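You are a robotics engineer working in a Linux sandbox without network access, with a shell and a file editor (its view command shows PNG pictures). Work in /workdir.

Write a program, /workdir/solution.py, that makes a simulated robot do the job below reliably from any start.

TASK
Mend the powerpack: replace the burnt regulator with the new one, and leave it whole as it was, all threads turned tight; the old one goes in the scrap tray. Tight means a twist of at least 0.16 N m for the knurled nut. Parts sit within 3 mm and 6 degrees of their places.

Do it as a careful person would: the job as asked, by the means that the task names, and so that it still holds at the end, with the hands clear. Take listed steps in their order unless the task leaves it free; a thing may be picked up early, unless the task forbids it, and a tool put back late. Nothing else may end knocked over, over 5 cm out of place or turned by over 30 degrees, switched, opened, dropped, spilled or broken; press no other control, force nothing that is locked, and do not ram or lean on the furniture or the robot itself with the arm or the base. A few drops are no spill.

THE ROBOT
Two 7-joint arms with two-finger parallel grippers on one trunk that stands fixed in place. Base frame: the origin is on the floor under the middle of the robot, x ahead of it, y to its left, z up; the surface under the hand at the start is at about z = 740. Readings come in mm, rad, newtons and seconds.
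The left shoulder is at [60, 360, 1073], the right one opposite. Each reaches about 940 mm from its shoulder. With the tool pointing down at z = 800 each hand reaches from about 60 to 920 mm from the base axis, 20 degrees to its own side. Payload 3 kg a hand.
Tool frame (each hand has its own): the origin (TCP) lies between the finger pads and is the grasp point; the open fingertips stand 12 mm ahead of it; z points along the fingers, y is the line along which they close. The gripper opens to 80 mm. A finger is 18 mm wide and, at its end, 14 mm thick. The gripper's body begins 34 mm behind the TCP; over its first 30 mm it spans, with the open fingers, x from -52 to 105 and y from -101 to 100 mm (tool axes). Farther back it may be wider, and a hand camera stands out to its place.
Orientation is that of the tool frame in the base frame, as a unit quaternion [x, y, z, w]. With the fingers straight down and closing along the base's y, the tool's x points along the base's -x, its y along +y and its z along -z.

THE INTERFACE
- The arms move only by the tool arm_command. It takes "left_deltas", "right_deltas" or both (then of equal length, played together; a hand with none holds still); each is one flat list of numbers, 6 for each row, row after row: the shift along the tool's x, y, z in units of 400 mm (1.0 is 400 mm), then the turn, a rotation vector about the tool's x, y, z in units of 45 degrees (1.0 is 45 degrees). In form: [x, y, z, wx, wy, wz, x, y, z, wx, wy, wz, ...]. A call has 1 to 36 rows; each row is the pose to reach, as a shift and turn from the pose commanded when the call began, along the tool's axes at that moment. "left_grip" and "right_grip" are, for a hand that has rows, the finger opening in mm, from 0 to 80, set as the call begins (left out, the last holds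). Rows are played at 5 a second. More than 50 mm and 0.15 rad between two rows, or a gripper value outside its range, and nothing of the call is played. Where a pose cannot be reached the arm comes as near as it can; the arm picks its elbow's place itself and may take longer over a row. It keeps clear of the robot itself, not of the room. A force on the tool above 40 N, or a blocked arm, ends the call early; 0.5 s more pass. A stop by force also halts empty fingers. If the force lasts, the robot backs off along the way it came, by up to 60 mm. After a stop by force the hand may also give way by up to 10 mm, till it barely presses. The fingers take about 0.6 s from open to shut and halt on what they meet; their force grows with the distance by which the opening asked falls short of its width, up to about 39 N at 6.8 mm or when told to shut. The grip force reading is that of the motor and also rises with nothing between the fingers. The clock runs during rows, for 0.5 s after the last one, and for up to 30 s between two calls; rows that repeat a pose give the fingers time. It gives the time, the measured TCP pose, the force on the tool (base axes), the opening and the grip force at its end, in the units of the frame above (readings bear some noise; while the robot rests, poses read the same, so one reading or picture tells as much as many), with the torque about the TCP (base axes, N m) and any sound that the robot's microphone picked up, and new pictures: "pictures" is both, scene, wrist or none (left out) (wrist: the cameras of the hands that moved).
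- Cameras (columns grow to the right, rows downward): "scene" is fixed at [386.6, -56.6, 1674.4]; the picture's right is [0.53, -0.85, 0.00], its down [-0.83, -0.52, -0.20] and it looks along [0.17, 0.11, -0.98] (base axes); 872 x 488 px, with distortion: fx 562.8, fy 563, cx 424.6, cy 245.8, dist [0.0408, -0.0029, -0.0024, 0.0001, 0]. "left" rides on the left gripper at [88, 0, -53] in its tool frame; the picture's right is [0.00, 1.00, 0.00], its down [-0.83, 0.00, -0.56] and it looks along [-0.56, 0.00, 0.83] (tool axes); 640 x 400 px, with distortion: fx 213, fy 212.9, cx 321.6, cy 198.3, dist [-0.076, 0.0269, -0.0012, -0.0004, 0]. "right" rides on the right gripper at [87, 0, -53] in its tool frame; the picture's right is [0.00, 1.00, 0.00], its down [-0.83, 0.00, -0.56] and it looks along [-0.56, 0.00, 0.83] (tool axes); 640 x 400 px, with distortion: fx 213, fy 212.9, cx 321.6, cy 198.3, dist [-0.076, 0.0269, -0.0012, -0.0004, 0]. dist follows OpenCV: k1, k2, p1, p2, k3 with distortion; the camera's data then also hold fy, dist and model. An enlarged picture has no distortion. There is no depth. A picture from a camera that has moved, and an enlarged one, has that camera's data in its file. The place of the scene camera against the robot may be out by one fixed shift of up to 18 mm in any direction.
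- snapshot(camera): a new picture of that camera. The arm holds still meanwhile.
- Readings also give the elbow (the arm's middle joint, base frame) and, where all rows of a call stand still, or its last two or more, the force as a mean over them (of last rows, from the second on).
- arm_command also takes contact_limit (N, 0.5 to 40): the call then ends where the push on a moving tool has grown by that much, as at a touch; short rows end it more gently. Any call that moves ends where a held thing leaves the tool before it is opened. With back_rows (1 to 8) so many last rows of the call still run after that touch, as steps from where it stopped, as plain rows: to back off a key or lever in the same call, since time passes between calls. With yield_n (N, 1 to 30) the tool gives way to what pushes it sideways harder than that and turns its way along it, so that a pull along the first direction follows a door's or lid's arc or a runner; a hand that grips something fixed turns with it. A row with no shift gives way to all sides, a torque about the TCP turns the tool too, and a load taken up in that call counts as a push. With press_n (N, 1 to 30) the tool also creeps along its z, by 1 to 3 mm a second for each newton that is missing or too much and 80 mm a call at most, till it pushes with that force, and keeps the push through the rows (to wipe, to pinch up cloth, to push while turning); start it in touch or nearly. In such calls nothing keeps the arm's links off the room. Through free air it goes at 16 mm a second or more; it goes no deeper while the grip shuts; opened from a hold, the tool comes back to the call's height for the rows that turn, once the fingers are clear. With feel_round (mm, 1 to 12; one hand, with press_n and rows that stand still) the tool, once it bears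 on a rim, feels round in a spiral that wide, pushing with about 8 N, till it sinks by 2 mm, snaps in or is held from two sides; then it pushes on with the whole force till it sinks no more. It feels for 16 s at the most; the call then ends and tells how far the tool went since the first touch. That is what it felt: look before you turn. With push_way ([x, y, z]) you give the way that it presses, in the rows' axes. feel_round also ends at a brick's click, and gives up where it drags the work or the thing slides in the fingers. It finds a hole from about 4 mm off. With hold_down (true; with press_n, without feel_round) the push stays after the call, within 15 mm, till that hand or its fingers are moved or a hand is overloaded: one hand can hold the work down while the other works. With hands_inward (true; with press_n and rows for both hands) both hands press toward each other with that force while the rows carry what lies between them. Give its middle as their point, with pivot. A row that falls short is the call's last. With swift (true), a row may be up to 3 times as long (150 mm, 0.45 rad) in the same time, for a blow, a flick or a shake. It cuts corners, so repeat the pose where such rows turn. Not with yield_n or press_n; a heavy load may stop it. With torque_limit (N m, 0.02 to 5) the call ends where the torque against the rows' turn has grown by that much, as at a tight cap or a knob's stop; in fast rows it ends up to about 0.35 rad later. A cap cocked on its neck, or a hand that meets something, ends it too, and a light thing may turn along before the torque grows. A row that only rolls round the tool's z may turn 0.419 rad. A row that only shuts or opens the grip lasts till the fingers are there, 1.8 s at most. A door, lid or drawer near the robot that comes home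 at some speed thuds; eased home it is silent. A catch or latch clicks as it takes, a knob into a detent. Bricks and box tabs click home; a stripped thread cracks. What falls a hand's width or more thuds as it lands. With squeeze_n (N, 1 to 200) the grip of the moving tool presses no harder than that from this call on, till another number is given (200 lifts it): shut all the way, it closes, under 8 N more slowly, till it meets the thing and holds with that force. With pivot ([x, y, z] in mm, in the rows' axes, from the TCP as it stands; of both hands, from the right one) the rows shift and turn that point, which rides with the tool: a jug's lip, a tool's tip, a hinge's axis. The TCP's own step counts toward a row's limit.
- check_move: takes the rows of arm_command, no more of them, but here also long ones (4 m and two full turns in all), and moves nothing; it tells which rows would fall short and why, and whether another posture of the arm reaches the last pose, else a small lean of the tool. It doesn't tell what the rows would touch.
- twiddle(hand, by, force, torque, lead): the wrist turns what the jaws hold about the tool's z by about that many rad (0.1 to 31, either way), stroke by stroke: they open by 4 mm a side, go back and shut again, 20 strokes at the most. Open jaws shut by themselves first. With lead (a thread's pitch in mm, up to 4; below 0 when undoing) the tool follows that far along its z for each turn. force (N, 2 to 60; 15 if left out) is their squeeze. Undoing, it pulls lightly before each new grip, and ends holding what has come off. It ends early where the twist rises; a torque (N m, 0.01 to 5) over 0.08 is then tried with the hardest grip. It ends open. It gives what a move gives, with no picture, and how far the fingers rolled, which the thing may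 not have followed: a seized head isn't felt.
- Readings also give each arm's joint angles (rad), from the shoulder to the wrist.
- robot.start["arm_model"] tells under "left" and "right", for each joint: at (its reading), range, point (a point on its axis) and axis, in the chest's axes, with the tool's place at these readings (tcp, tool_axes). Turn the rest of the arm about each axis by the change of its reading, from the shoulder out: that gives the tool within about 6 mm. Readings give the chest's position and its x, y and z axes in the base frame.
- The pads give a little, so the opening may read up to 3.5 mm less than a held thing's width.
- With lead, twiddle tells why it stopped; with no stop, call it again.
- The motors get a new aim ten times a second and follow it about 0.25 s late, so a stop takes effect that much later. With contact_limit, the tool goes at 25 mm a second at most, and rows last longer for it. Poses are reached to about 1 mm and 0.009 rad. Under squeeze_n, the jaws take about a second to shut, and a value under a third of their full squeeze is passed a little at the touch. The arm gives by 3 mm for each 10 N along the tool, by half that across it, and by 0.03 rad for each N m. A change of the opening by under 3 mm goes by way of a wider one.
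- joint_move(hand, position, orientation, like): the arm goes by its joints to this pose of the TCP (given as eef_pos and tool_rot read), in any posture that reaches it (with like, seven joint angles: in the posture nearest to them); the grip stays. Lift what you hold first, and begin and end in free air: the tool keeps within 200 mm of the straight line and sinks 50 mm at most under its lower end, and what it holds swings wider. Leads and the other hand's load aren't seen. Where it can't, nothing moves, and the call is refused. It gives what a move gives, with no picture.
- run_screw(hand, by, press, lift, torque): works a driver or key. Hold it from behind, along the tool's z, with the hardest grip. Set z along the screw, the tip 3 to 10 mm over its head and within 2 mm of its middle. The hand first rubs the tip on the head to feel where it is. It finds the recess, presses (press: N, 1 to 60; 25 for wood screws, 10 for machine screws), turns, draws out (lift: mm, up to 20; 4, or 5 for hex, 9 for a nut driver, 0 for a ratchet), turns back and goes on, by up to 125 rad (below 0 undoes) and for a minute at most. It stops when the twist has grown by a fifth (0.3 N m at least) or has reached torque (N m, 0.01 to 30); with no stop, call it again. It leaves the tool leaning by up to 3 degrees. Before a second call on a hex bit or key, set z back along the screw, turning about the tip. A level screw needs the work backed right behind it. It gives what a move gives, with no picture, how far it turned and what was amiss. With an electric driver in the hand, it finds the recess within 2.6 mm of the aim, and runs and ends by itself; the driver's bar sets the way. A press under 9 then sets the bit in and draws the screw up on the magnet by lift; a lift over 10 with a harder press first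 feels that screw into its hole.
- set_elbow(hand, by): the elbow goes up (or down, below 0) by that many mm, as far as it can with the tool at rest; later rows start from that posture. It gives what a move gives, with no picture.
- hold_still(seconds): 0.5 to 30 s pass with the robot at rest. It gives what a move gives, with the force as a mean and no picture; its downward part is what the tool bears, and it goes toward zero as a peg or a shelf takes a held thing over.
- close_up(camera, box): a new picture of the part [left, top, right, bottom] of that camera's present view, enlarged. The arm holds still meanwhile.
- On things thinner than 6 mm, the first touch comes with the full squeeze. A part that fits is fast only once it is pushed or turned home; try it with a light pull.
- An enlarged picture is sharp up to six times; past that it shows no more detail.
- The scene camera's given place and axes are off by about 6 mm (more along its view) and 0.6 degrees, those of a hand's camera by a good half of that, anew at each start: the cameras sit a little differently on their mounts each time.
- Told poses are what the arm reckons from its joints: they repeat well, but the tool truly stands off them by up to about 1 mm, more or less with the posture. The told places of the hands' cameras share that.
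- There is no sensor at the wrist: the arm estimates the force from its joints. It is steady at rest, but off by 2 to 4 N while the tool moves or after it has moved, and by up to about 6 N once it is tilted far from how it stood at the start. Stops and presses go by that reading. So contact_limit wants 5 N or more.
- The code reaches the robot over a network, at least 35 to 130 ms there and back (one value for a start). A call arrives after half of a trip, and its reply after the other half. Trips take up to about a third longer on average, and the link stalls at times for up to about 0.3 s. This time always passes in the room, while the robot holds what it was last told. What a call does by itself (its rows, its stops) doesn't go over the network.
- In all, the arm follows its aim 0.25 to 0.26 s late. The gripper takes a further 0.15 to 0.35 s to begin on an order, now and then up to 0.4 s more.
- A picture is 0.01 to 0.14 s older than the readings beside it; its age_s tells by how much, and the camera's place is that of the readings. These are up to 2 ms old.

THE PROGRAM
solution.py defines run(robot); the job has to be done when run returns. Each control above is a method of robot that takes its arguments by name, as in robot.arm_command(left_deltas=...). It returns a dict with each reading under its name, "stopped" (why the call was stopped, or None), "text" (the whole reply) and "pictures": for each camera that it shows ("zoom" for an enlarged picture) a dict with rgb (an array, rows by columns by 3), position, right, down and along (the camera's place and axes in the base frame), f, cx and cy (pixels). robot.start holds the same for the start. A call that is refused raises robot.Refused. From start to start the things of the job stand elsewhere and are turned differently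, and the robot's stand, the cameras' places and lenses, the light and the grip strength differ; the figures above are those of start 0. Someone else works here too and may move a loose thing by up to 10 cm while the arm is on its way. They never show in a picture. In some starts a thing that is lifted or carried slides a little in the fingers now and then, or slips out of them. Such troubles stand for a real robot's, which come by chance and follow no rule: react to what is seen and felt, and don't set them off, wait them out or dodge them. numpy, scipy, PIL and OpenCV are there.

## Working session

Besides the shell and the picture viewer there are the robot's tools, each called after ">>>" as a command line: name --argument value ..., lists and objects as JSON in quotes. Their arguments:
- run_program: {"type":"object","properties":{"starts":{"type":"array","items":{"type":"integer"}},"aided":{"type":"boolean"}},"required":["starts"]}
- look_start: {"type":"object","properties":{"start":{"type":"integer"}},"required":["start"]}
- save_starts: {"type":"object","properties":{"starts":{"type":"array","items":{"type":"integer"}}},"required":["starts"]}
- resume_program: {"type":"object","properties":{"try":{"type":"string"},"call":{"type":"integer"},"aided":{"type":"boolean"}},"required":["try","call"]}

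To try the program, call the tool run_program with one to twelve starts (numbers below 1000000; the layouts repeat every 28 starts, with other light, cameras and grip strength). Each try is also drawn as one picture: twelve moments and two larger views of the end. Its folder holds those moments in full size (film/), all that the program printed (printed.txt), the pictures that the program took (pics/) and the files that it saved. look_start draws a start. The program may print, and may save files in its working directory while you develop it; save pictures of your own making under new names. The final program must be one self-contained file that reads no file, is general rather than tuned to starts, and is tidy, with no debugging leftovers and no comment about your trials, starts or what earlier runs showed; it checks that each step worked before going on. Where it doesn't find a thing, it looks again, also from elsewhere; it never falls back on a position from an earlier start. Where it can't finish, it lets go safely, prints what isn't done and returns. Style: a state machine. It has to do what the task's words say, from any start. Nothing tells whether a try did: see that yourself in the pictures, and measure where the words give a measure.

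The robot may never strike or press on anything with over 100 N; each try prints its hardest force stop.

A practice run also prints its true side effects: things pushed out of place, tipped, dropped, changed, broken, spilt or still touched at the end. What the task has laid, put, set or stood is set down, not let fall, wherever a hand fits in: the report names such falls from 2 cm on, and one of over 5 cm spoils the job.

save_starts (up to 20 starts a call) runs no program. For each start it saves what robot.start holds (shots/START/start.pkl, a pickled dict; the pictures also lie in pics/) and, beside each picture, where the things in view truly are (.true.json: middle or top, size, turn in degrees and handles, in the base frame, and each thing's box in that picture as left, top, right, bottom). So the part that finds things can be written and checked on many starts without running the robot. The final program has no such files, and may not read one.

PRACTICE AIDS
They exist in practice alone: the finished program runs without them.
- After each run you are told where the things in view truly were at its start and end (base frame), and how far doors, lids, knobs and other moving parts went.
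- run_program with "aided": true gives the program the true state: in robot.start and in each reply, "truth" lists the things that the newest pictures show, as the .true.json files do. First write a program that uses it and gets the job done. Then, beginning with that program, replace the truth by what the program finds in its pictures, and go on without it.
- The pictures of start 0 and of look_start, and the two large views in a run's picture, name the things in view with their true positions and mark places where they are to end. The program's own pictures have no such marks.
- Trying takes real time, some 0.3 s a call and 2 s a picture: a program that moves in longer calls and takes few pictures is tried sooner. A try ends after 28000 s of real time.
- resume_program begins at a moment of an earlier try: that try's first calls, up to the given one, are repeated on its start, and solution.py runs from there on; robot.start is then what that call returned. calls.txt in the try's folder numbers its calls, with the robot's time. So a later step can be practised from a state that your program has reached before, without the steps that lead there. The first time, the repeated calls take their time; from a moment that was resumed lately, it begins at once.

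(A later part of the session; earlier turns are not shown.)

```bash
cd /workdir && cat dev/src/70_job.py; cat dev/hook.py dev/build.py dev/audit.py dev/drops.py dev/sum.py
```

```text
# ---------------------------------------------------------------- the job

TIGHT = 0.3             # N m: the twist to which the nut is turned, well over what counts as tight
LEAST_TIGHT = 0.2       # and what will do where the fingers slip before that
MOST_SETBACKS = 9       # in any one state


class State(Enum):
    """The steps of the job, in their order."""
    SURVEY = "find the table and the things on it"
    MAKE_ROOM = "draw the pack off the wall if the hands need the room"
    UNDO_NUT = "undo the nut and lay it aside"
    LIFT_COVER = "lay the cover aside"
    LIFT_SINK = "lay the heat sink aside"
    SCRAP_OLD = "put the burnt regulator in the scrap tray"
    FIT_NEW = "seat the new regulator"
    FIT_SINK = "seat the heat sink"
    FIT_COVER = "seat the cover"
    START_NUT = "start the nut on its thread"
    TIGHTEN_NUT = "turn the nut tight"
    PUT_BACK = "put the pack back where it stood"
    WITHDRAW = "take the hands clear"
    DONE = "nothing"

    def onward(self):
        """This state and those after it."""
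        states = list(State)
        return states[states.index(self):]


class Job(Crew):
    """One method for each state; it ends well or raises a Setback."""

    def __init__(self, robot):
        super().__init__(robot)
        self.home = None        # the pose that the pack was drawn away from

    def survey(self):
        scene = self.scene
        unsure = [arm for arm in self.arms if not arm.calibrate()]
        views = {arm: arm.snapshot() for arm in self.arms}
        scene.table = Table.find(views.values()) or Table.find([self.overview()])
        if scene.table is None:
            raise Setback("the table is not in sight")
        for arm in unsure:
            self.travel(arm, scene.lookout(arm, 0))
            arm.calibrate()
        for thing in (scene.cover, scene.new, scene.tray):
            self.find(thing, None if any(arm.parked for arm in self.arms) else views)

    def make_room(self):
        home = self.scene.base.pose if self.home is None else self.home
        goal = self.scene.roomier_place(home)
        if goal is not None:
            self.home = home
            self.move_pack(goal, 6)

    def undo_nut(self):
        scene, nut = self.scene, self.scene.nut
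        if not nut.seated:
            self.lay_aside(nut, scene.nut_spots)
            return
        arm, sweep = self.reach_for_nut(undoing=True)
        while True:
            self.stroke(arm, -sweep, HARDEST if scene.undone < 0.3 else FIRM, 0.4)
            if scene.undone > THREAD_TURNS - 1.5 and self.nut_is_free(arm):
                break
            if scene.undone > 3 * THREAD_TURNS:
                raise Setback("the nut does not come off")
            self.swing_back(arm, sweep)
        scene.undone = THREAD_TURNS
        hold = tool_down((0, 0, nut.handle[1]), 0)
        nut.pose = arm.aim @ inverse(hold)
        self.take(nut, Grasp(arm, hold, arm.gap))
        self.lay(arm, scene.resting_place(arm, scene.nut_spots(nut)))

    def lift_cover(self):
        self.lay_aside(self.scene.cover, self.scene.table_spots)

    def lift_sink(self):
        self.lay_aside(self.scene.sink, self.scene.table_spots)

    def scrap_old(self):
        scene, old, tray = self.scene, self.scene.old, self.scene.tray
        self.locate(old)
        self.locate(tray)
        arm, goal = self.fetch(old, scene.tray_spots, lambda grasp: True)
        goal = inverse(tray.pose) @ goal
        self.travel(arm, self.above(arm, tray.pose @ goal @ inverse(arm.held)))
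        self.watch(arm, tray, 12)
        self.lay(arm, tray.pose @ goal)
        self.watch(arm, tray, 4)
        if not scene.in_tray(old):
            raise Setback("the burnt regulator is not in the tray")

    def fit_new(self):
        self.fit(self.scene.new)

    def fit_sink(self):
        self.fit(self.scene.sink)

    def fit_cover(self):
        self.fit(self.scene.cover)

    def start_nut(self):
        scene, nut = self.scene, self.scene.nut
        if nut.seated:
            return
        self.locate(nut)
        scene.undone = THREAD_TURNS
        strokes = self.strokes()
        arm, goal = self.fetch(nut, scene.seat_spots, lambda grasp: grasp.arm is strokes.arm and not grasp.lean)
        sweep = strokes.last - strokes.first

        def takes_thread():
            arm.roll(sweep, 0.14, press_n=4, free=False)
            if arm.holds() and not self.nut_is_free(arm):
                return True
            arm.roll(-sweep, free=False)
            return False

        self.insert(arm, spun(goal, strokes.last - yaw_of(goal @ inverse(arm.held))), takes_thread)
        nut.seated, scene.undone = True, THREAD_TURNS - sweep / math.tau
        self.release(arm)

    def tighten_nut(self):
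        scene = self.scene
        arm, sweep = self.reach_for_nut(undoing=False)
        while scene.undone > 0:
            turned = self.stroke(arm, min(sweep, math.tau * scene.undone + 0.1), FIRM, 0.3, 0.25)
            self.swing_back(arm, -turned)
            if turned < 0.1:
                break
        self.twist_home(arm, sweep)

    def put_back(self):
        if self.home is not None:
            self.move_pack(self.home, 1.5)
            if self.scene.strokes().arm:
                self.twist_home(*self.reach_for_nut(undoing=False))

    def withdraw(self):
        for arm in self.arms:
            if self.scene.table and not arm.parked:
                self.park(arm)

    # ------------------------------------------------------------ what the states share

    def lay_aside(self, part, spots):
        self.locate(part)
        if not self.scene.on_table(part):
            self.lay(*self.fetch(part, spots, is_upright))

    def fit(self, part):
        scene = self.scene
        self.locate(part)
        if part.seated:
            return
        arm, goal = self.fetch(part, scene.seat_spots, is_upright)
        self.insert(arm, goal)
        part.pose, part.fallen = goal, True
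        self.release(arm)
        self.watch(arm, part, 3)
        scene.settle(part)
        if not part.seated:
            raise Setback(f"the {part.name} is not on its seat")

    def move_pack(self, goal, within):
        """Carry the closed pack by its nut, just off the table, till it stands that near the goal."""
        scene, nut = self.scene, self.scene.nut
        while np.linalg.norm(offset(scene.base.pose, goal) * (1, 1, 0, 0, 0, 40)) > within:
            grasp = scene.pack_grasp(goal)
            arm = grasp.arm
            self.reach_for(nut, grasp)
            self.grip(arm, nut, grasp.width, HARDEST)
            start, end = arm.aim, goal @ inverse(scene.base.pose) @ arm.aim
            self.must(arm, arm.rise(12, 2, free=False), "lifting the pack")
            arm.play(path(arm.aim, shifted(end, UP * 12), 4, 0.03), free=False)
            arm.rise(start[2, 3] - 5 - arm.aim[2, 3], 1.5, contact_limit=10, free=False)
            scene.note(scene.cover, arm.pose @ inverse(start) @ scene.cover.pose)
            self.release(arm)
            self.watch(arm, scene.cover, 8)
            within += 1.5

    # ------------------------------------------------------------ the nut on its stud

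    def strokes(self):
        strokes = self.scene.strokes()
        if strokes.arm is None:
            raise Setback("no hand can turn the nut where the pack stands")
        return strokes

    def reach_for_nut(self, undoing):
        """Bring the open fingers round the nut, ready for a stroke; gives the arm and its sweep."""
        nut, strokes = self.scene.nut, self.strokes()
        nut.pose = self.scene.seat_of(nut)
        hold = tool_down((0, 0, nut.handle[1]), (strokes.first if undoing else strokes.last) - yaw_of(nut.pose))
        self.reach_for(nut, Grasp(strokes.arm, hold, nut.handle[3]))
        return strokes.arm, strokes.last - strokes.first

    def stroke(self, arm, angle, squeeze, turn, torque=None):
        """Grip the nut and turn it in rows of that turn, up to the torque; gives how far it went."""
        self.grip(arm, self.scene.nut, self.scene.nut.handle[3], squeeze)
        before = arm.aim
        arm.roll(angle, turn, free=False, **({"torque_limit": torque} if torque else {}))
        turned = offset(before, arm.aim)[5]
        self.scene.undone -= turned / math.tau
        return turned

    def swing_back(self, arm, angle):
        """Open the fingers, turn them back round the nut and follow it along its thread."""
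        scene, nut = self.scene, self.scene.nut
        arm.set_fingers(NUT_OPENING)
        self.must(arm, arm.roll(angle), "turning back")
        place = (*nut.pose[:2, 3], scene.seat_of(nut)[2, 3] + nut.handle[1])
        self.must(arm, arm.move(tool_down(place, yaw_of(arm.aim))), "at the nut")

    @staticmethod
    def nut_is_free(arm):
        """Pull lightly at the gripped nut; a free one stays raised."""
        before = arm.pose[2, 3]
        arm.rise(2.2, free=False)
        if arm.pose[2, 3] - before > 1.3:
            return True
        arm.rise(-2.2, free=False)
        return False

    def twist_home(self, arm, sweep):
        """Turn the nut slowly with the hardest grip, till twice running the twist has risen to tight."""
        sweep, twist, stops = min(sweep, 60 * DEG), TIGHT, 0
        for _ in range(20):
            turned = self.stroke(arm, sweep, HARDEST, 0.04, twist)
            stops = stops + 1 if "torque" in (arm.reading["stopped"] or "") else 0
            self.swing_back(arm, -turned)
            if stops == 2:
                self.scene.undone = 0
                self.release(arm)
                return
            if not stops and self.scene.undone < -0.25:
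                twist = max(twist - 0.04, LEAST_TIGHT)
        raise Setback("the nut does not get tight")


def run(robot):
    job, state, setbacks = Job(robot), State.SURVEY, 0
    while state is not State.DONE and setbacks <= MOST_SETBACKS + 2:
        try:
            if setbacks:
                job.let_go()
            if setbacks >= MOST_SETBACKS:
                job.withdraw()
                break
            if setbacks >= 2:
                job.review()
            getattr(job, state.name.lower())()
            state, setbacks = state.onward()[1], 0
        except (Setback, robot.Refused) as setback:
            print(f"Setback while trying to {state.value}: {setback}.")
            setbacks += 1
    if state is State.DONE:
        print("The powerpack is mended.")
    else:
        print("Not done:", "; ".join(step.value for step in state.onward()[:-1]) + ".")


# ================================================================ dev hook
import time as _time, pickle as _pickle, traceback as _tb
_log = None
_truth = {}
_now = dict(clock=0.0, n=0, job=None)
_NAMES = {"cover": "powerpack cover"}
def _say(*a):
    _log.write("%6.1f #%d " % (_now["clock"], _now["n"]) + " ".join(str(x) for x in a) + "\n"); _log.flush()
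def _r(v, n=1): return "[" + " ".join("%.*f" % (n, x) for x in np.ravel(v)) + "]"
def _true(thing):
    t = _truth.get(_NAMES.get(thing.name, thing.name))
    if t is None or "centre" not in t: return None
    return flat_pose(*t["centre"][:2], t["foot_top_z"][0], t["yaw"] * DEG), t["tilt"]
def _err(thing, pose):
    t = _true(thing)
    if t is None or pose is None: return ""
    return "ERR %s yaw %.1f tilt %.1f/%s" % (_r(pose[:3, 3] - t[0][:3, 3]), 0 if thing.round else wrap(yaw_of(pose) - yaw_of(t[0])) / DEG, tilt_of(pose) / DEG, t[1])
class _Robot:
    def __init__(s, robot): s._r = robot; s.start = robot.start; s.Refused = robot.Refused
    def __getattr__(s, name):
        def call(**kw):
            try: r = getattr(s._r, name)(**kw)
            except s.Refused as e:
                _say("REFUSED", name, e); raise
            _now["n"] += 1; _now["clock"] = r.get("clock", _now["clock"])
            t = r.get("truth")
            if t is not None:
                for x in (t["things"] if isinstance(t, dict) else t):
                    o = _truth.get(x["name"])
                    if o and "centre" in x and np.linalg.norm(np.subtract(o["centre"], x["centre"])) > 6 and "MAKE_ROOM" != _now.get("state") != "PUT_BACK" and not any(a.load and _NAMES.get(a.load.name, a.load.name) == x["name"] for a in _now["job"].arms):
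                        _say("   TRUTH moved", x["name"], o["centre"], o["yaw"], "->", x["centre"], x["yaw"], x["tilt"])
                    _truth[x["name"]] = x
            if name in ("close_up", "snapshot"):
                _now["pic"] = list(r["pictures"].values())[0]
            elif name == "arm_command":
                h = "left" if "left_deltas" in kw else "right"
                q = Rotation.from_quat(r[h + "_tool_rot"]).as_matrix(); tab = _now["job"].scene.table
                extra = [x for x in r["text"].split("\n") if x and not x.startswith(("left", "right", "chest", "clock", "stopped", "truth"))]
                _say(" ", h[0], len(kw[h + "_deltas"]) // 6, {k: v for k, v in kw.items() if "deltas" not in k}, _r(r[h + "_eef_pos"]), "yaw %.0f" % (math.atan2(q[1, 0], q[0, 0]) / DEG),
                     "F", _r(r[h + "_wrist_force"]), "Tz %.2f" % r[h + "_ft_torque"][2], "gap", r[h + "_finger_gap"], r[h + "_gripper_force"],
                     "ELBOW %.0f" % tab.to_wall(np.array(r[h + "_elbow"])) if tab and tab.to_wall(np.array(r[h + "_elbow"])) < 110 else "",
                     "STOP " + r["stopped"][:90] if r["stopped"] else "", str(extra)[:200] if extra else "")
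            else: _say(" ", name, kw, r["text"][-200:])
            return r
        return call
def _wrap(cls, name, before=None, after=None):
    f = getattr(cls, name)
    def g(self, *a, **k):
        if before: before(self, *a, **k)
        r = f(self, *a, **k)
        if after: after(r, self, *a, **k)
        return r
    setattr(cls, name, g)
def _bf(r, self, *a, **k): _now["fit"] = r
_match = match
def match(*a, **k):
    _now["fit"] = _match(*a, **k); return _now["fit"]
_wrap(View, "best_fit", after=_bf)
def _keep(tag, **k):
    _pickle.dump(dict(pic=_now["pic"], truth=dict(_truth), **k), open("%s_%03d.pkl" % (tag, _now["n"]), "wb"))
def _gl(r, self, arm, thing, pose, doubt, *a, **k):
    f = _now["fit"]
    _say("glance", thing.name, "share %.2f/%d" % (f.share, f.shown), "NONE" if r is None else "", "step", _r(f.pose[:3, 3] - pose[:3, 3]), "%.1f" % (wrap(yaw_of(f.pose) - yaw_of(pose)) / DEG), _err(thing, f.pose), "load" if arm.load else "",
         "REL " + _r(offset(self.scene.seat_of(thing), f.pose) * [1, 1, 1, 57, 57, 57], 2) if thing.seat and self.scene.base.pose is not None and np.linalg.norm(offset(self.scene.seat_of(thing), f.pose)[:3]) < 5 and thing is not self.scene.anchor() else "")
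    if f.share < 0.62: _keep("gl", thing=thing.name, pose=pose, mount=arm.mount, gap=arm.gap, doubt=doubt)
_wrap(Crew, "glance", after=_gl)
_check = Crew.check_load
def _cl(self, arm):
    h = arm.held
    try: return _check(self, arm)
    finally:
        f = _now["fit"]; o = offset(inverse(h), inverse(arm.held))
        _say("load", arm.load.name, "share %.2f/%d" % (f.share, f.shown), "step", _r(arm.held[:3, 3] - h[:3, 3]), _r(o[3:] / DEG), _err(arm.load, arm.pose @ arm.held))
        if f.share < 0.62: _keep("ld", thing=arm.load.name, held=h, mount=arm.mount, gap=arm.gap)
Crew.check_load = _cl
_td = Crew.touch_down
def _td2(arm, goal, *a):
    r = _td(arm, goal, *a); _say("lower", arm.load.name, "height %.1f" % r, "off", _r(offset(goal, arm.pose @ arm.held) * [1, 1, 1, 57, 57, 57])); return r
Crew.touch_down = staticmethod(_td2)
_wrap(Crew, "spot", after=lambda r, s, views, thing: _say("spot", thing.name, None if r is None else _r(r[:3, 3]), _err(thing, r)))
_wrap(Arm, "calibrate", after=lambda r, s: _say("calibrate", s.hand, r, "share %.2f" % _now["fit"].share, _r(offset(MOUNT, s.mount)[:3], 2)))
_wrap(Scene, "plan", after=lambda p, s, thing, *a: _say("plan", thing.name, p.grasp.arm.hand, "turn %.0f lean %.0f skew %.0f" % (yaw_of(p.grasp.hold) / DEG, tilt_of(p.grasp.hold) / DEG, p.grasp.skew / DEG), "cost %.0f" % p.cost, "RELAY" if p.relay else "", _r(p.goal[:3, 3], 0)))
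_wrap(Scene, "roomier_place", after=lambda p, s, h: _say("roomier", None if p is None else _r(offset(h, p) * [1, 1, 1, 57, 57, 57], 0)))
for _s in State:
    if _s is not State.DONE: _wrap(Job, _s.name.lower(), before=lambda self, _s=_s: _now.update(state=_s.name) or _say("=====", _s.name, "turns %.2f" % self.scene.undone, "real %.0f" % (_time.time() - _now["t0"])))
_wrap(Job, "__init__", after=lambda r, self, robot: _now.update(job=self))
_Setback_init = Setback.__init__
def _si(self, *a):
    _say("!!!!! SETBACK", *a); _Setback_init(self, *a)
Setback.__init__ = _si
_run = run
def run(robot):
    global _log
    _log = open("log.txt", "w"); _now["t0"] = _time.time()
    for x in (lambda t: t["things"] if isinstance(t, dict) else t)(robot.start.get("truth") or []): _truth[x["name"]] = x
    try: _run(_Robot(robot))
    except Exception:
        _say(_tb.format_exc()); raise
    _say("END real %.0f" % (_time.time() - _now["t0"]))
import glob,sys
src=''.join(open(f).read() for f in sorted(glob.glob('/workdir/dev/src/*.py')))
open('/workdir/dev/sol.py','w').write(src)
if len(sys.argv)>1:
    open('/workdir/solution.py','w').write(src+''.join(open('/workdir/dev/'+a+'.py').read() for a in sys.argv[1:] if a!='clean'))


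_run2 = run
def run(robot):
    _run2(robot)
    job = _now["job"]
    if not job.scene.nut.seated: return
    try:
        if job.scene.strokes().arm is None: return
        arm, _ = job.reach_for_nut(False)
    except Setback: return
    def yaw():
        arm.zoom(carry(job.scene.nut.pose, job.scene.nut.corners(10))); return _truth["knurled nut"]["yaw"]
    arm.set_fingers(0, squeeze_n=200); y0 = yaw(); p = arm.pose; t0 = arm.reading[arm.hand + "_ft_torque"][2]; out = []; g = arm.reading[arm.hand + "_gripper_force"]
    for k in range(5):
        arm.roll(8 * DEG, 0.04, free=False); t = arm.reading[arm.hand + "_ft_torque"][2]; q = arm.pose
        out.append("%.0f/%.0f:%.2f%s" % (offset(p, q)[5] / DEG, wrap((y0 - yaw()) * DEG) / DEG, t - t0, " CRACK" if "crack" in arm.reading["text"] else ""))
    print("AUDIT grip", g, " ".join(out))
    job.release(arm); job.withdraw()


import random as _random
_drop = dict(rows=None)
_play = Arm.play
def _play2(self, poses, grip=None, free=True, **o):
    if self.load and _drop["rows"] is not None and grip is None:
        k = _drop["rows"]
        if k < len(poses):
            _drop["rows"] = None
            if k: _play(self, poses[:k], None, free, **o)
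            _say("DROP", self.load.name, "foot at", _r((self.pose @ self.held)[:3, 3]))
            _play(self, poses[k:k + 4], round(self.gap + 3.6), free, **o)
            _play(self, [self.aim] * 3, 0, False)
            return False
        _drop["rows"] -= len(poses)
    return _play(self, poses, grip, free, **o)
Arm.play = _play2

def _record(job, arm, part, tag):
    t = _truth[_NAMES.get(part.name, part.name)]
    k = dict(thing=part.name, mount=arm.mount, gap=arm.gap, table=(job.scene.table.pose, job.scene.table.half), poses={x.name: (x.pose, x.seated, x.lost) for x in job.scene.things})
    arm.snapshot(); wide = _now["pic"]; t = _truth[_NAMES.get(part.name, part.name)]
    r = 22 if part.round else max(part.size) / 2 + 14
    if arm.zoom(box_points((-r, r), (-r, r), (-15, 15)) + t["centre"]) is not None: _keep("fall_" + tag, wide=wide, **k)

def _drops(job, part, spots, times):
    scene = job.scene
    for _ in range(times):
        try:
            job.locate(part)
            _drop["rows"] = _random.randint(3, 20)
            arm, goal = job.fetch(part, spots, is_upright if part is not scene.old else lambda g: True)
            job.travel(arm, job.hover(arm, goal @ inverse(arm.held)))
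            _drop["rows"] = 1; job.descend(arm, goal, 30)
        except Setback: pass
        _drop["rows"] = None
        try:
            job.let_go(); arm = next(a for a in job.arms if not a.parked)
            job.robot.snapshot(camera="scene"); arm.snapshot()
            t = _truth[_NAMES.get(part.name, part.name)]
            _record(job, arm, part, part.name[:3])
            job.travel(arm, scene.lookout(arm, 0)); _record(job, arm, part, part.name[:3])
            t = _truth[_NAMES.get(part.name, part.name)]
            _say("FELL", part.name, t); print("FELL", part.name[:7], "tilt", t["tilt"], "z", t["foot_top_z"])
            if t["tilt"] > 6:
                if t["centre"][2] > 730:
                    x, y, _ = arm.shoulder - t["centre"]
                    for turn in (-50, 50):
                        tool = tool_down(np.add(t["centre"], (0, 0, 100)), math.atan2(y, x) + turn * DEG)
                        tool = arm.drawn_in(tool, 690); tool = shifted(tool, scene.table.pose[:3, 1] * min(scene.table.to_wall(carry(tool, arm.points())).min() - 20, 0))
                        job.travel(arm, job.above(arm, tool), 60); _record(job, arm, part, part.name[:3])
                job.locate(part)
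        except Setback as e:
            print("LOST", part.name, e); return False
    return True

def run(robot):
    global _log
    _log = open("log.txt", "w"); _now["t0"] = _time.time(); _random.seed(str(robot.start["left_eef_pos"]))
    job = Job(_Robot(robot)); scene = job.scene
    try:
        job.survey(); job.make_room(); job.undo_nut()
        if _drops(job, scene.nut, scene.seat_spots, 4): job.lay_aside(scene.nut, scene.nut_spots)
        job.lift_cover(); job.lift_sink()
        _drops(job, scene.old, scene.tray_spots, 3)
        _drops(job, scene.new, scene.seat_spots, 3)
        _drops(job, scene.sink, scene.seat_spots, 3)
        _drops(job, scene.cover, scene.seat_spots, 2)
    except Setback as e: print("END", e)
    _say("END")
import sys,glob,re
for d in sys.argv[1:]:
    try: L=open(d+'/log.txt').read().split('\n')
    except FileNotFoundError: print(d,'no log'); continue
    print('###',d.split('/')[-1],L[-2][:60]); st=''; el=999; sh={}
    for l in L:
        if '=====' in l: st=l.split()[3]
        m=re.search(r'ELBOW (-?\d+)',l)
        if m: el=min(el,int(m.group(1)))
        show=False
        if any(k in l for k in('SETBACK','TRUTH','REFUSED','Traceback','Error')): show=True
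        if 'roomier [' in l or 'RELAY' in l or ('calibrate' in l and 'True share 1.00' not in l and 'True share 0.9' not in l): show=True
        if 'STOP' in l and "'contact_limit': 6" not in l and 'torque grew' not in l: show=True
        m=re.search(r'lower (.*) height (-?[\d.]+)',l)
        if m and abs(float(m.group(2)))>1.2 and not(m.group(1)=='knurled nut' and 5.3<float(m.group(2))<6.9): show=True
        m=re.search(r'(glance|load) .* share ([\d.]+)/(\d+)',l)
        if m and (float(m.group(2))<0.65 or int(m.group(3))<25): show=True
        m=re.search(r'(glance|load) .*ERR \[(\S+) (\S+) (\S+)\] yaw (\S+) tilt (\S+)/',l)
        if m and float(m.group(6))<1.5 and (max(abs(float(m.group(2))),abs(float(m.group(3))))>1.8 or abs(float(m.group(4)))>2.2 or abs(float(m.group(5)))>1.5): show=True
        m=re.search(r'load .* step \[(\S+) (\S+) (\S+)\] \[\S+ (\S+)',l)
        if m and 'glance' not in l and (abs(float(m.group(3)))>6 or abs(float(m.group(4)))>6): show=True
        if show: print('  ',st[:10],re.sub(r"'(left|right)_grip'","g",' '.join(l.split()[1:])).replace("'contact_limit'","cl").replace('stopped in row','row')[:210])
    if el<999: print('   elbow',el)
```

```bash
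cd /workdir && grep -h "FELL" runs/022_*/log.txt | head -3; python3 - <<'E'
import glob,pickle,collections
rows=[]
for f in sorted(glob.glob('runs/022_*/fall_*.pkl')):
    d=pickle.load(open(f,'rb'))
    n={'cover':'powerpack cover'}.get(d['thing'],d['thing']); t=d['truth'][n]
    if t['tilt']>6: print(f[9:],t['tilt'],t['centre'],t['foot_top_z'],t.get('size'),t['yaw'])
E
cat dev/showld.py dev/mont.py; grep -n -A14 "DROP knurled" runs/022_start13/log.txt | cut -c1-220 | head -5
```

```text
 238.5 #193 FELL knurled nut {'name': 'knurled nut', 'centre': [794.0, -29.0, 812.0], 'size': [24.0, 24.0, 15.0], 'yaw': -36.0, 'tilt': 180, 'foot_top_z': [805.0, 820.0]}
 340.5 #311 FELL burnt regulator {'name': 'burnt regulator', 'centre': [699.0, -40.0, 769.0], 'size': [52.0, 34.0, 16.0], 'yaw': -160.0, 'tilt': 0, 'foot_top_z': [761.0, 777.0]}
 365.8 #339 FELL burnt regulator {'name': 'burnt regulator', 'centre': [640.0, 127.0, 752.0], 'size': [52.0, 34.0, 16.0], 'yaw': 173.0, 'tilt': 0, 'foot_top_z': [744.0, 760.0]}
start0/fall_cov_529.pkl 20 [708.0, -60.0, 802.0] [740.0, 865.0] [164.0, 88.0, 66.0] -177.0
start0/fall_cov_532.pkl 20 [708.0, -60.0, 802.0] [740.0, 865.0] [164.0, 88.0, 66.0] -177.0
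start0/fall_cov_535.pkl 20 [708.0, -60.0, 802.0] [740.0, 865.0] [164.0, 88.0, 66.0] -177.0
start0/fall_cov_538.pkl 20 [708.0, -60.0, 802.0] [740.0, 865.0] [164.0, 88.0, 66.0] -177.0
start0/fall_knu_190.pkl 180 [794.0, -29.0, 812.0] [805.0, 820.0] [24.0, 24.0, 15.0] -36.0
start0/fall_knu_193.pkl 180 [794.0, -29.0, 812.0] [805.0, 820.0] [24.0, 24.0, 15.0] -36.0
start0/fall_knu_196.pkl 180 [794.0, -29.0, 812.0] [805.0, 820.0] [24.0, 24.0, 15.0] -36.0
start0/fall_knu_199.pkl 180 [794.0, -29.0, 812.0] [805.0, 820.0] [24.0, 24.0, 15.0] -36.0
start1/fall_new_336.pkl 180 [504.0, -101.0, 748.0] [740.0, 756.0] [52.0, 34.0, 16.0] -176.0
start1/fall_new_339.pkl 180 [504.0, -101.0, 748.0] [740.0, 756.0] [52.0, 34.0, 16.0] -176.0
start1/fall_new_342.pkl 180 [504.0, -101.0, 748.0] [740.0, 756.0] [52.0, 34.0, 16.0] -176.0
start1/fall_new_345.pkl 180 [504.0, -101.0, 748.0] [740.0, 756.0] [52.0, 34.0, 16.0] -176.0
start2/fall_knu_159.pkl 90 [507.0, -92.0, 752.0] [736.0, 768.0] [24.0, 24.0, 15.0] 35.0
start2/fall_knu_162.pkl 90 [507.0, -92.0, 752.0] [736.0, 768.0] [24.0, 24.0, 15.0] 35.0
start2/fall_knu_215.pkl 90 [720.0, -37.0, 817.0] [801.0, 833.0] [24.0, 24.0, 15.0] -103.0
start2/fall_knu_218.pkl 90 [720.0, -37.0, 817.0] [801.0, 833.0] [24.0, 24.0, 15.0] -103.0
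start2/fall_knu_221.pkl 90 [720.0, -37.0, 817.0] [801.0, 833.0] [24.0, 24.0, 15.0] -103.0
start2/fall_knu_224.pkl 90 [720.0, -37.0, 817.0] [801.0, 833.0] [24.0, 24.0, 15.0] -103.0
start2/fall_knu_230.pkl 90 [720.0, -37.0, 817.0] [801.0, 833.0] [24.0, 24.0, 15.0] -103.0
start2/fall_knu_233.pkl 90 [720.0, -37.0, 817.0] [801.0, 833.0] [24.0, 24.0, 15.0] -103.0
start2/fall_knu_236.pkl 90 [720.0, -37.0, 817.0] [801.0, 833.0] [24.0, 24.0, 15.0] -103.0
start2/fall_knu_239.pkl 90 [720.0, -37.0, 817.0] [801.0, 833.0] [24.0, 24.0, 15.0] -103.0
start22/fall_hea_358.pkl 180 [651.0, 56.0, 751.0] [740.0, 762.0] [52.0, 38.0, 22.0] -10.0
start22/fall_hea_361.pkl 180 [651.0, 56.0, 751.0] [740.0, 762.0] [52.0, 38.0, 22.0] -10.0
start22/fall_hea_364.pkl 180 [651.0, 56.0, 751.0] [740.0, 762.0] [52.0, 38.0, 22.0] -10.0
start22/fall_hea_367.pkl 180 [651.0, 56.0, 751.0] [740.0, 762.0] [52.0, 38.0, 22.0] -10.0
start22/fall_knu_119.pkl 144 [623.0, -85.0, 818.0] [802.0, 834.0] [24.0, 24.0, 15.0] 125.0
start22/fall_knu_122.pkl 144 [623.0, -85.0, 818.0] [802.0, 834.0] [24.0, 24.0, 15.0] 125.0
start22/fall_knu_125.pkl 144 [623.0, -85.0, 818.0] [802.0, 834.0] [24.0, 24.0, 15.0] 125.0
start22/fall_knu_128.pkl 144 [623.0, -85.0, 818.0] [802.0, 834.0] [24.0, 24.0, 15.0] 125.0
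start22/fall_knu_137.pkl 144 [623.0, -85.0, 818.0] [802.0, 834.0] [24.0, 24.0, 15.0] 125.0
start22/fall_knu_140.pkl 144 [623.0, -85.0, 818.0] [802.0, 834.0] [24.0, 24.0, 15.0] 125.0
start22/fall_knu_143.pkl 144 [623.0, -85.0, 818.0] [802.0, 834.0] [24.0, 24.0, 15.0] 125.0
start22/fall_knu_146.pkl 144 [623.0, -85.0, 818.0] [802.0, 834.0] [24.0, 24.0, 15.0] 125.0
start22/fall_knu_157.pkl 144 [622.0, -86.0, 818.0] [802.0, 834.0] [24.0, 24.0, 15.0] 126.0
start22/fall_knu_160.pkl 144 [622.0, -86.0, 818.0] [802.0, 834.0] [24.0, 24.0, 15.0] 126.0
start22/fall_knu_163.pkl 144 [622.0, -86.0, 818.0] [802.0, 834.0] [24.0, 24.0, 15.0] 126.0
start22/fall_knu_166.pkl 144 [622.0, -86.0, 818.0] [802.0, 834.0] [24.0, 24.0, 15.0] 126.0
start22/fall_knu_182.pkl 180 [556.0, -142.0, 747.0] [740.0, 755.0] [24.0, 24.0, 15.0] -120.0
start22/fall_knu_185.pkl 180 [556.0, -142.0, 747.0] [740.0, 755.0] [24.0, 24.0, 15.0] -120.0
start22/fall_knu_188.pkl 180 [556.0, -142.0, 747.0] [740.0, 755.0] [24.0, 24.0, 15.0] -120.0
start22/fall_knu_191.pkl 180 [556.0, -142.0, 747.0] [740.0, 755.0] [24.0, 24.0, 15.0] -120.0
start25/fall_knu_119.pkl 48 [649.0, 16.0, 816.0] [798.0, 833.0] [24.0, 24.0, 15.0] -160.0
start25/fall_knu_122.pkl 48 [649.0, 16.0, 816.0] [798.0, 833.0] [24.0, 24.0, 15.0] -160.0
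start25/fall_knu_125.pkl 48 [649.0, 16.0, 816.0] [798.0, 833.0] [24.0, 24.0, 15.0] -160.0
start25/fall_knu_128.pkl 48 [649.0, 16.0, 816.0] [798.0, 833.0] [24.0, 24.0, 15.0] -160.0
start25/fall_knu_144.pkl 48 [649.0, 16.0, 816.0] [798.0, 833.0] [24.0, 24.0, 15.0] -160.0
start25/fall_knu_147.pkl 48 [649.0, 16.0, 816.0] [798.0, 833.0] [24.0, 24.0, 15.0] -160.0
start25/fall_knu_150.pkl 48 [649.0, 16.0, 816.0] [798.0, 833.0] [24.0, 24.0, 15.0] -160.0
start25/fall_knu_153.pkl 48 [649.0, 16.0, 816.0] [798.0, 833.0] [24.0, 24.0, 15.0] -160.0
start25/fall_knu_157.pkl 48 [649.0, 16.0, 816.0] [798.0, 833.0] [24.0, 24.0, 15.0] -160.0
start25/fall_knu_160.pkl 48 [649.0, 16.0, 816.0] [798.0, 833.0] [24.0, 24.0, 15.0] -160.0
start25/fall_knu_163.pkl 48 [649.0, 16.0, 816.0] [798.0, 833.0] [24.0, 24.0, 15.0] -160.0
start25/fall_knu_166.pkl 48 [649.0, 16.0, 816.0] [798.0, 833.0] [24.0, 24.0, 15.0] -160.0
start25/fall_knu_170.pkl 48 [649.0, 16.0, 816.0] [798.0, 833.0] [24.0, 24.0, 15.0] -160.0
start25/fall_knu_173.pkl 48 [649.0, 16.0, 816.0] [798.0, 833.0] [24.0, 24.0, 15.0] -160.0
start25/fall_knu_176.pkl 48 [649.0, 16.0, 816.0] [798.0, 833.0] [24.0, 24.0, 15.0] -160.0
start25/fall_knu_179.pkl 48 [649.0, 16.0, 816.0] [798.0, 833.0] [24.0, 24.0, 15.0] -160.0
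start3/fall_cov_499.pkl 56 [541.0, -503.0, 796.0] [740.0, 852.0] [164.0, 88.0, 66.0] -173.0
start3/fall_cov_502.pkl 56 [541.0, -503.0, 796.0] [740.0, 852.0] [164.0, 88.0, 66.0] -173.0
start3/fall_cov_505.pkl 56 [541.0, -503.0, 796.0] [740.0, 852.0] [164.0, 88.0, 66.0] -173.0
start3/fall_cov_508.pkl 56 [541.0, -503.0, 796.0] [740.0, 852.0] [164.0, 88.0, 66.0] -173.0
start3/fall_hea_442.pkl 180 [485.0, -648.0, 751.0] [740.0, 762.0] [52.0, 38.0, 22.0] -171.0
start3/fall_hea_445.pkl 180 [485.0, -648.0, 751.0] [740.0, 762.0] [52.0, 38.0, 22.0] -171.0
start3/fall_hea_448.pkl 180 [485.0, -648.0, 751.0] [740.0, 762.0] [52.0, 38.0, 22.0] -171.0
start3/fall_hea_451.pkl 180 [485.0, -648.0, 751.0] [740.0, 762.0] [52.0, 38.0, 22.0] -171.0
start3/fall_new_339.pkl 13 [471.0, -557.0, 789.0] [775.0, 804.0] [52.0, 34.0, 16.0] -150.0
start3/fall_new_342.pkl 13 [471.0, -557.0, 789.0] [775.0, 804.0] [52.0, 34.0, 16.0] -150.0
start3/fall_new_345.pkl 13 [471.0, -557.0, 789.0] [775.0, 804.0] [52.0, 34.0, 16.0] -150.0
start3/fall_new_348.pkl 13 [471.0, -557.0, 789.0] [775.0, 804.0] [52.0, 34.0, 16.0] -150.0
start5/fall_hea_469.pkl 180 [600.0, -82.0, 751.0] [740.0, 762.0] [52.0, 38.0, 22.0] -129.0
start5/fall_hea_472.pkl 180 [600.0, -82.0, 751.0] [740.0, 762.0] [52.0, 38.0, 22.0] -129.0
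start5/fall_hea_475.pkl 180 [600.0, -82.0, 751.0] [740.0, 762.0] [52.0, 38.0, 22.0] -129.0
start5/fall_hea_478.pkl 180 [600.0, -82.0, 751.0] [740.0, 762.0] [52.0, 38.0, 22.0] -129.0
start5/fall_new_438.pkl 20 [717.0, -133.0, 758.0] [740.0, 776.0] [52.0, 34.0, 16.0] 145.0
start5/fall_new_441.pkl 20 [717.0, -133.0, 758.0] [740.0, 776.0] [52.0, 34.0, 16.0] 145.0
start5/fall_new_444.pkl 20 [717.0, -133.0, 758.0] [740.0, 776.0] [52.0, 34.0, 16.0] 145.0
start5/fall_new_447.pkl 20 [717.0, -133.0, 758.0] [740.0, 776.0] [52.0, 34.0, 16.0] 145.0
start7/fall_bur_277.pkl 20 [594.0, -55.0, 758.0] [740.0, 776.0] [52.0, 34.0, 16.0] -62.0
start7/fall_bur_280.pkl 20 [594.0, -55.0, 758.0] [740.0, 776.0] [52.0, 34.0, 16.0] -62.0
start7/fall_bur_283.pkl 20 [594.0, -55.0, 758.0] [740.0, 776.0] [52.0, 34.0, 16.0] -62.0
start7/fall_bur_286.pkl 20 [594.0, -55.0, 758.0] [740.0, 776.0] [52.0, 34.0, 16.0] -62.0
start7/fall_hea_439.pkl 180 [466.0, -64.0, 751.0] [740.0, 762.0] [52.0, 38.0, 22.0] -87.0
start7/fall_hea_444.pkl 180 [466.0, -64.0, 751.0] [740.0, 762.0] [52.0, 38.0, 22.0] -87.0
start7/fall_hea_447.pkl 180 [466.0, -64.0, 751.0] [740.0, 762.0] [52.0, 38.0, 22.0] -87.0
start7/fall_knu_144.pkl 180 [568.0, 63.0, 812.0] [805.0, 820.0] [24.0, 24.0, 15.0] 119.0
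start7/fall_knu_147.pkl 180 [568.0, 63.0, 812.0] [805.0, 820.0] [24.0, 24.0, 15.0] 119.0
start7/fall_knu_150.pkl 180 [568.0, 63.0, 812.0] [805.0, 820.0] [24.0, 24.0, 15.0] 119.0
start7/fall_knu_153.pkl 180 [568.0, 63.0, 812.0] [805.0, 820.0] [24.0, 24.0, 15.0] 119.0
start7/fall_knu_178.pkl 180 [568.0, 63.0, 812.0] [805.0, 820.0] [24.0, 24.0, 15.0] 119.0
start7/fall_knu_181.pkl 180 [568.0, 63.0, 812.0] [805.0, 820.0] [24.0, 24.0, 15.0] 119.0
start7/fall_knu_184.pkl 180 [568.0, 63.0, 812.0] [805.0, 820.0] [24.0, 24.0, 15.0] 119.0
start7/fall_knu_187.pkl 180 [568.0, 63.0, 812.0] [805.0, 820.0] [24.0, 24.0, 15.0] 119.0
start7/fall_knu_191.pkl 180 [568.0, 63.0, 812.0] [805.0, 820.0] [24.0, 24.0, 15.0] 119.0
start7/fall_knu_194.pkl 180 [568.0, 63.0, 812.0] [805.0, 820.0] [24.0, 24.0, 15.0] 119.0
start7/fall_knu_197.pkl 180 [568.0, 63.0, 812.0] [805.0, 820.0] [24.0, 24.0, 15.0] 119.0
start7/fall_knu_200.pkl 180 [568.0, 63.0, 812.0] [805.0, 820.0] [24.0, 24.0, 15.0] 119.0
start9/fall_bur_288.pkl 180 [481.0, -348.0, 748.0] [740.0, 756.0] [52.0, 34.0, 16.0] -32.0
start9/fall_bur_291.pkl 180 [481.0, -348.0, 748.0] [740.0, 756.0] [52.0, 34.0, 16.0] -32.0
start9/fall_bur_294.pkl 180 [481.0, -348.0, 748.0] [740.0, 756.0] [52.0, 34.0, 16.0] -32.0
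start9/fall_bur_297.pkl 180 [481.0, -348.0, 748.0] [740.0, 756.0] [52.0, 34.0, 16.0] -32.0
start9/fall_cov_451.pkl 173 [572.0, -278.0, 770.0] [727.0, 813.0] [164.0, 88.0, 66.0] 172.0
start9/fall_cov_454.pkl 173 [572.0, -278.0, 770.0] [727.0, 813.0] [164.0, 88.0, 66.0] 172.0
start9/fall_cov_457.pkl 173 [572.0, -278.0, 770.0] [727.0, 813.0] [164.0, 88.0, 66.0] 172.0
start9/fall_cov_460.pkl 173 [572.0, -278.0, 770.0] [727.0, 813.0] [164.0, 88.0, 66.0] 172.0
start9/fall_hea_421.pkl 18 [450.0, -425.0, 792.0] [776.0, 809.0] [52.0, 38.0, 22.0] 138.0
start9/fall_hea_424.pkl 18 [450.0, -425.0, 792.0] [776.0, 809.0] [52.0, 38.0, 22.0] 138.0
start9/fall_hea_427.pkl 18 [450.0, -425.0, 792.0] [776.0, 809.0] [52.0, 38.0, 22.0] 138.0
start9/fall_hea_430.pkl 18 [450.0, -425.0, 792.0] [776.0, 809.0] [52.0, 38.0, 22.0] 138.0
start9/fall_new_326.pkl 180 [304.0, -268.0, 748.0] [740.0, 756.0] [52.0, 34.0, 16.0] -2.0
start9/fall_new_331.pkl 180 [304.0, -268.0, 748.0] [740.0, 756.0] [52.0, 34.0, 16.0] -2.0
start9/fall_new_334.pkl 180 [304.0, -268.0, 748.0] [740.0, 756.0] [52.0, 34.0, 16.0] -2.0
import sys; sys.path.insert(0,'/workdir/dev')
import pickle
from sol import *
ims=[]
for f in sys.argv[1:]:
    d=pickle.load(open(f,'rb')); p=d['pic']; tool=camera_pose(p)@inverse(MOUNT)
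    v=View(p,tool@d['mount'],tool)
    for b in hand_bodies(d['gap']): v.hide(carry(tool,b))
    th={t.name:t for t in Scene([]).things}[d['thing']]
    pose=tool@d['held'] if 'held' in d else d['pose']
    img=p['rgb'][...,::-1].copy()
    sh,n,sc,fo,good=v.find_edges(th.edges,pose,0.7)
    px=v.pixels(carry(pose,th.edges.at[sh]))
    for a,b,g in zip(px,fo,good):
        cv2.circle(img,tuple(a.round().astype(int)),2,(0,255,0) if g else (0,0,255),-1)
    ims.append(cv2.resize(img,(640,400)))
while len(ims)%2: ims.append(ims[0]*0)
cv2.imwrite('/workdir/view/m.png',np.vstack([np.hstack(ims[k:k+2]) for k in range(0,len(ims),2)]))
import sys,cv2,numpy as np,os
out=sys.argv[1]; cols=int(sys.argv[2]); sc=float(sys.argv[3]); ims=[]
for f in sys.argv[4:]:
    im=cv2.imread(f); im=cv2.resize(im,(int(640*sc),int(400*sc)),interpolation=cv2.INTER_AREA)
    cv2.putText(im,os.path.basename(f)[:-4],(4,16),0,0.5,(0,255,255),1); ims.append(im)
while len(ims)%cols: ims.append(np.zeros_like(ims[0]))
cv2.imwrite(out,np.vstack([np.hstack(ims[i:i+cols]) for i in range(0,len(ims),cols)]))
123: 170.7 #114 DROP knurled nut foot at [630.1 -79.1 880.4]
124- 172.7 #115   r 4 {'contact_limit': 8, 'right_grip': 26.0} [630.9 -79.3 876.0] yaw -140 F [-0.7 -0.5 -0.6] Tz -0.09 gap 26.0 0.1   
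125- 174.9 #116   r 3 {'right_grip': 0.0} [630.9 -79.3 876.0] yaw -140 F [-0.8 -0.5 -0.5] Tz -0.12 gap 0.0 14.8   
126- 174.9 #116 !!!!! SETBACK the right arm stopped lowering the knurled nut: out of reach
127- 177.5 #121   r 7 {} [611.4 96.1 980.3] yaw -140 F [-0.7 -1.6 -0.2] Tz -0.14 gap 0.0 15.3   
```

```bash
cd /workdir && python3 - <<'E'
import pickle,cv2,numpy as np
fs="0/fall_knu_196 2/fall_knu_221 2/fall_knu_159 22/fall_knu_125 22/fall_knu_188 25/fall_knu_125 1/fall_new_342 1/fall_new_345 22/fall_hea_364 5/fall_hea_475 9/fall_bur_294 9/fall_cov_457".split()
ims=[]
for f in fs:
    d=pickle.load(open('runs/022_start'+f+'.pkl','rb')); im=cv2.resize(d['pic']['rgb'][...,::-1].copy(),(480,300)); cv2.putText(im,f,(4,16),0,0.5,(0,255,255),1); ims.append(im)
cv2.imwrite('view/m.png',np.vstack([np.hstack(ims[i:i+3]) for i in range(0,12,3)]))
E
sed -n 127,175p runs/022_start13/log.txt | cut -c1-200
```

```text
 177.5 #121   r 7 {} [611.4 96.1 980.3] yaw -140 F [-0.7 -1.6 -0.2] Tz -0.14 gap 0.0 15.3   
 177.5 #123 FELL knurled nut {'name': 'knurled nut', 'centre': [630.0, -81.0, 818.0], 'size': [24.0, 24.0, 15.0], 'yaw': 177.0, 'tilt': 0, 'foot_top_z': [811.0, 826.0]}
 177.5 #125 glance knurled nut share 0.49/45 NONE step [0.6 5.0 -3.3] -0.0 ERR [29.2 -35.8 -74.3] yaw 0.0 tilt 3.7/0  
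 177.5 #126 glance knurled nut share 0.89/46  step [-3.3 3.9 6.1] -0.0 ERR [-0.3 1.3 -0.2] yaw 0.0 tilt 1.1/0  REL [0.36 -0.66 0.12 -0.74 -0.88 -39.96]
 177.5 #126 spot knurled nut [629.7 -79.7 810.8] ERR [-0.3 1.3 -0.2] yaw 0.0 tilt 1.1/0
 180.4 #127   r 7 {'right_grip': 32.0} [630.0 -79.3 895.4] yaw -135 F [-0.7 -1.0 -0.7] Tz -0.03 gap 31.9 0.1   
 180.4 #128 glance knurled nut share 0.96/46  step [0.9 -0.3 0.7] -0.0 ERR [0.6 1.0 0.5] yaw 0.0 tilt 0.6/0  REL [0.58 0.22 0.78 -0.06 0.58 -39.97]
 180.4 #128 plan knurled nut right turn 0 lean 0 skew 0 cost 0  [630 -79 811]
 181.5 #129   r 1 {'right_grip': 32.0} [631.0 -79.2 894.9] yaw -140 F [-0.6 -0.9 -0.6] Tz -0.06 gap 31.9 0.0   
 181.5 #130 glance cover share 0.99/140  step [-0.0 0.2 0.0] 0.0 ERR [0.3 1.0 0.7] yaw 0.3 tilt 0.2/0  
 182.6 #131   r 1 {'right_grip': 32.0} [630.7 -80.2 896.6] yaw -135 F [-1.2 -0.7 -1.3] Tz -0.13 gap 31.9 0.0   
 182.6 #132 glance knurled nut share 0.93/46  step [-0.3 0.2 -0.1] -0.0 ERR [0.4 1.2 0.9] yaw 0.0 tilt 0.0/0  REL [0.62 -0.01 1.21 0.01 -0.01 -40.02]
 184.2 #133   r 4 {} [629.8 -79.9 848.7] yaw -135 F [-1.2 0.3 -1.4] Tz -0.12 gap 31.9 0.0   
 184.2 #134 glance knurled nut share 0.85/46  step [0.2 -0.0 -0.1] -0.0 ERR [0.5 1.1 0.8] yaw 0.0 tilt 0.0/0  REL [0.63 0.16 1.12 0.00 -0.02 -40.02]
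 186.2 #135   r 6 {'contact_limit': 8} [630.5 -79.4 826.3] yaw -135 F [-1.5 -0.2 0.9] Tz -0.19 gap 31.9 0.0   
 188.2 #136   r 1 {'squeeze_n': 25, 'right_grip': 0.0} [630.9 -79.6 826.4] yaw -135 F [-0.2 0.3 0.1] Tz -0.28 gap 22.9 20.5   
 189.5 #137   r 3 {'contact_limit': 12} [630.4 -79.9 837.3] yaw -135 F [-0.4 -0.2 -1.1] Tz -0.33 gap 22.9 20.3   
 190.4 #138   r 1 {} [630.4 -80.0 849.1] yaw -135 F [-1.2 -0.6 -1.3] Tz -0.16 gap 22.9 20.0   
 190.4 #139 load knurled nut share 0.80/40 step [0.1 0.0 1.2] [0.1 -0.3 0.0] ERR [0.3 1.0 -0.5] yaw 0.0 tilt 0.2/0
 191.8 #140   r 2 {} [630.2 -78.8 896.1] yaw -140 F [-0.9 0.7 -2.4] Tz -0.08 gap 22.9 20.4   
 192.6 #141   r 1 {'contact_limit': 8} [630.0 -79.1 896.5] yaw -140 F [-0.7 0.2 -1.8] Tz -0.03 gap 22.9 20.3   
 192.6 #141 DROP knurled nut foot at [630.0 -79.1 880.9]
 194.1 #142   r 4 {'contact_limit': 8, 'right_grip': 26.0} [630.5 -78.9 876.0] yaw -140 F [-0.5 -0.8 -0.6] Tz 0.00 gap 25.7 0.0   
 196.9 #143   r 3 {'right_grip': 0.0} [630.5 -78.9 876.1] yaw -140 F [-0.5 -0.5 -0.6] Tz -0.01 gap 0.0 9.4   
 196.9 #143 !!!!! SETBACK the right arm stopped lowering the knurled nut: out of reach
 199.8 #148   r 7 {} [610.4 97.5 980.7] yaw -140 F [-0.6 -1.1 -0.5] Tz -0.13 gap 0.0 8.4   
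 199.8 #150 FELL knurled nut {'name': 'knurled nut', 'centre': [630.0, -81.0, 816.0], 'size': [24.0, 24.0, 15.0], 'yaw': 173.0, 'tilt': 0, 'foot_top_z': [809.0, 824.0]}
 199.8 #152 glance knurled nut share 0.37/46 NONE step [-0.4 0.9 0.2] 0.0 ERR [28.2 -39.9 -68.8] yaw 0.0 tilt 1.8/0  
 199.8 #153 glance knurled nut share 0.89/46  step [-3.3 3.7 4.0] 0.0 ERR [-0.2 1.1 -0.3] yaw 0.0 tilt 1.3/0  REL [0.73 -0.55 -1.99 0.65 1.11 -40.00]
 199.8 #153 spot knurled nut [629.8 -79.9 808.7] ERR [-0.2 1.1 -0.3] yaw 0.0 tilt 1.3/0
 202.8 #154   r 7 {'right_grip': 32.0} [629.5 -79.9 893.5] yaw -135 F [-1.7 0.2 0.4] Tz 0.02 gap 31.9 0.2   
 202.8 #155 glance knurled nut share 0.89/46  step [0.4 -0.1 0.9] 0.0 ERR [0.2 1.0 0.6] yaw 0.0 tilt 0.9/0  REL [0.81 -0.18 -1.06 -0.85 0.42 -39.99]
 202.8 #155 plan knurled nut right turn 0 lean 0 skew 0 cost 0  [630 -79 811]
 203.9 #156   r 1 {'right_grip': 32.0} [630.2 -79.9 894.9] yaw -140 F [-0.7 -1.0 -1.0] Tz -0.03 gap 31.9 0.0   
 203.9 #157 glance cover share 0.99/140  step [-0.4 -0.1 0.0] -0.1 ERR [-0.1 0.9 0.7] yaw 0.2 tilt 0.1/0  
 204.9 #158   r 1 {'right_grip': 32.0} [630.3 -80.2 896.1] yaw -135 F [-0.9 -0.7 -0.7] Tz -0.07 gap 31.9 0.0   
 204.9 #159 glance knurled nut share 0.83/46  step [-0.9 -0.9 -0.2] -0.0 ERR [-0.8 0.1 2.8] yaw 0.0 tilt 0.0/0  REL [1.70 -0.64 1.07 -0.00 -0.04 -39.88]
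 206.6 #160   r 4 {} [629.8 -80.9 848.1] yaw -135 F [-1.6 -0.6 -0.4] Tz -0.08 gap 31.9 0.1   
 206.6 #161 glance knurled nut share 0.70/46  step [-0.8 -0.5 -0.4] -0.0 ERR [-1.5 -0.5 2.4] yaw 0.0 tilt 0.1/0  REL [2.31 -1.38 0.69 -0.02 -0.09 -39.88]
 208.6 #162   r 6 {'contact_limit': 8} [628.4 -82.2 826.0] yaw -135 F [-0.8 -0.7 0.0] Tz -0.29 gap 31.9 0.0   
 210.8 #163   r 1 {'squeeze_n': 25, 'right_grip': 0.0} [628.2 -81.9 826.1] yaw -135 F [-0.9 -0.6 0.3] Tz -0.30 gap 23.2 19.6   
 212.1 #164   r 3 {'contact_limit': 12} [628.3 -82.8 827.3] yaw -135 F [-4.6 -3.5 0.4] Tz -0.11 gap 22.9 18.3  STOP stopped in row 3 (right hand): the force on the tool changed by as much as was asked
 212.1 #164 !!!!! SETBACK the right arm stopped lifting the knurled nut: stopped in row 3 (right hand): the force on the tool changed by as much as was asked; the commanded pose now lies on the row's 
 213.2 #165    TRUTH moved powerpack base [629.0, -96.0, 776.0] -93.0 -> [630.0, -95.0, 797.0] -92.0 0
 213.2 #165    TRUTH moved powerpack cover [629.0, -95.0, 785.0] -92.0 -> [629.0, -95.0, 806.0] -92.0 0
 213.2 #165   r 2 {} [628.8 -82.2 848.6] yaw -135 F [0.0 -0.1 -15.3] Tz -0.30 gap 22.9 18.9   
 215.1 #166    TRUTH moved powerpack base [630.0, -95.0, 797.0] -92.0 -> [475.0, -105.0, 797.0] -107.0 0
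 215.1 #166    TRUTH moved powerpack cover [629.0, -95.0, 806.0] -92.0 -> [475.0, -104.0, 806.0] -107.0 0
 215.1 #166   r 6 {} [478.0 -92.1 848.5] yaw -150 F [-0.3 0.6 -15.8] Tz 0.14 gap 22.9 18.8   
```

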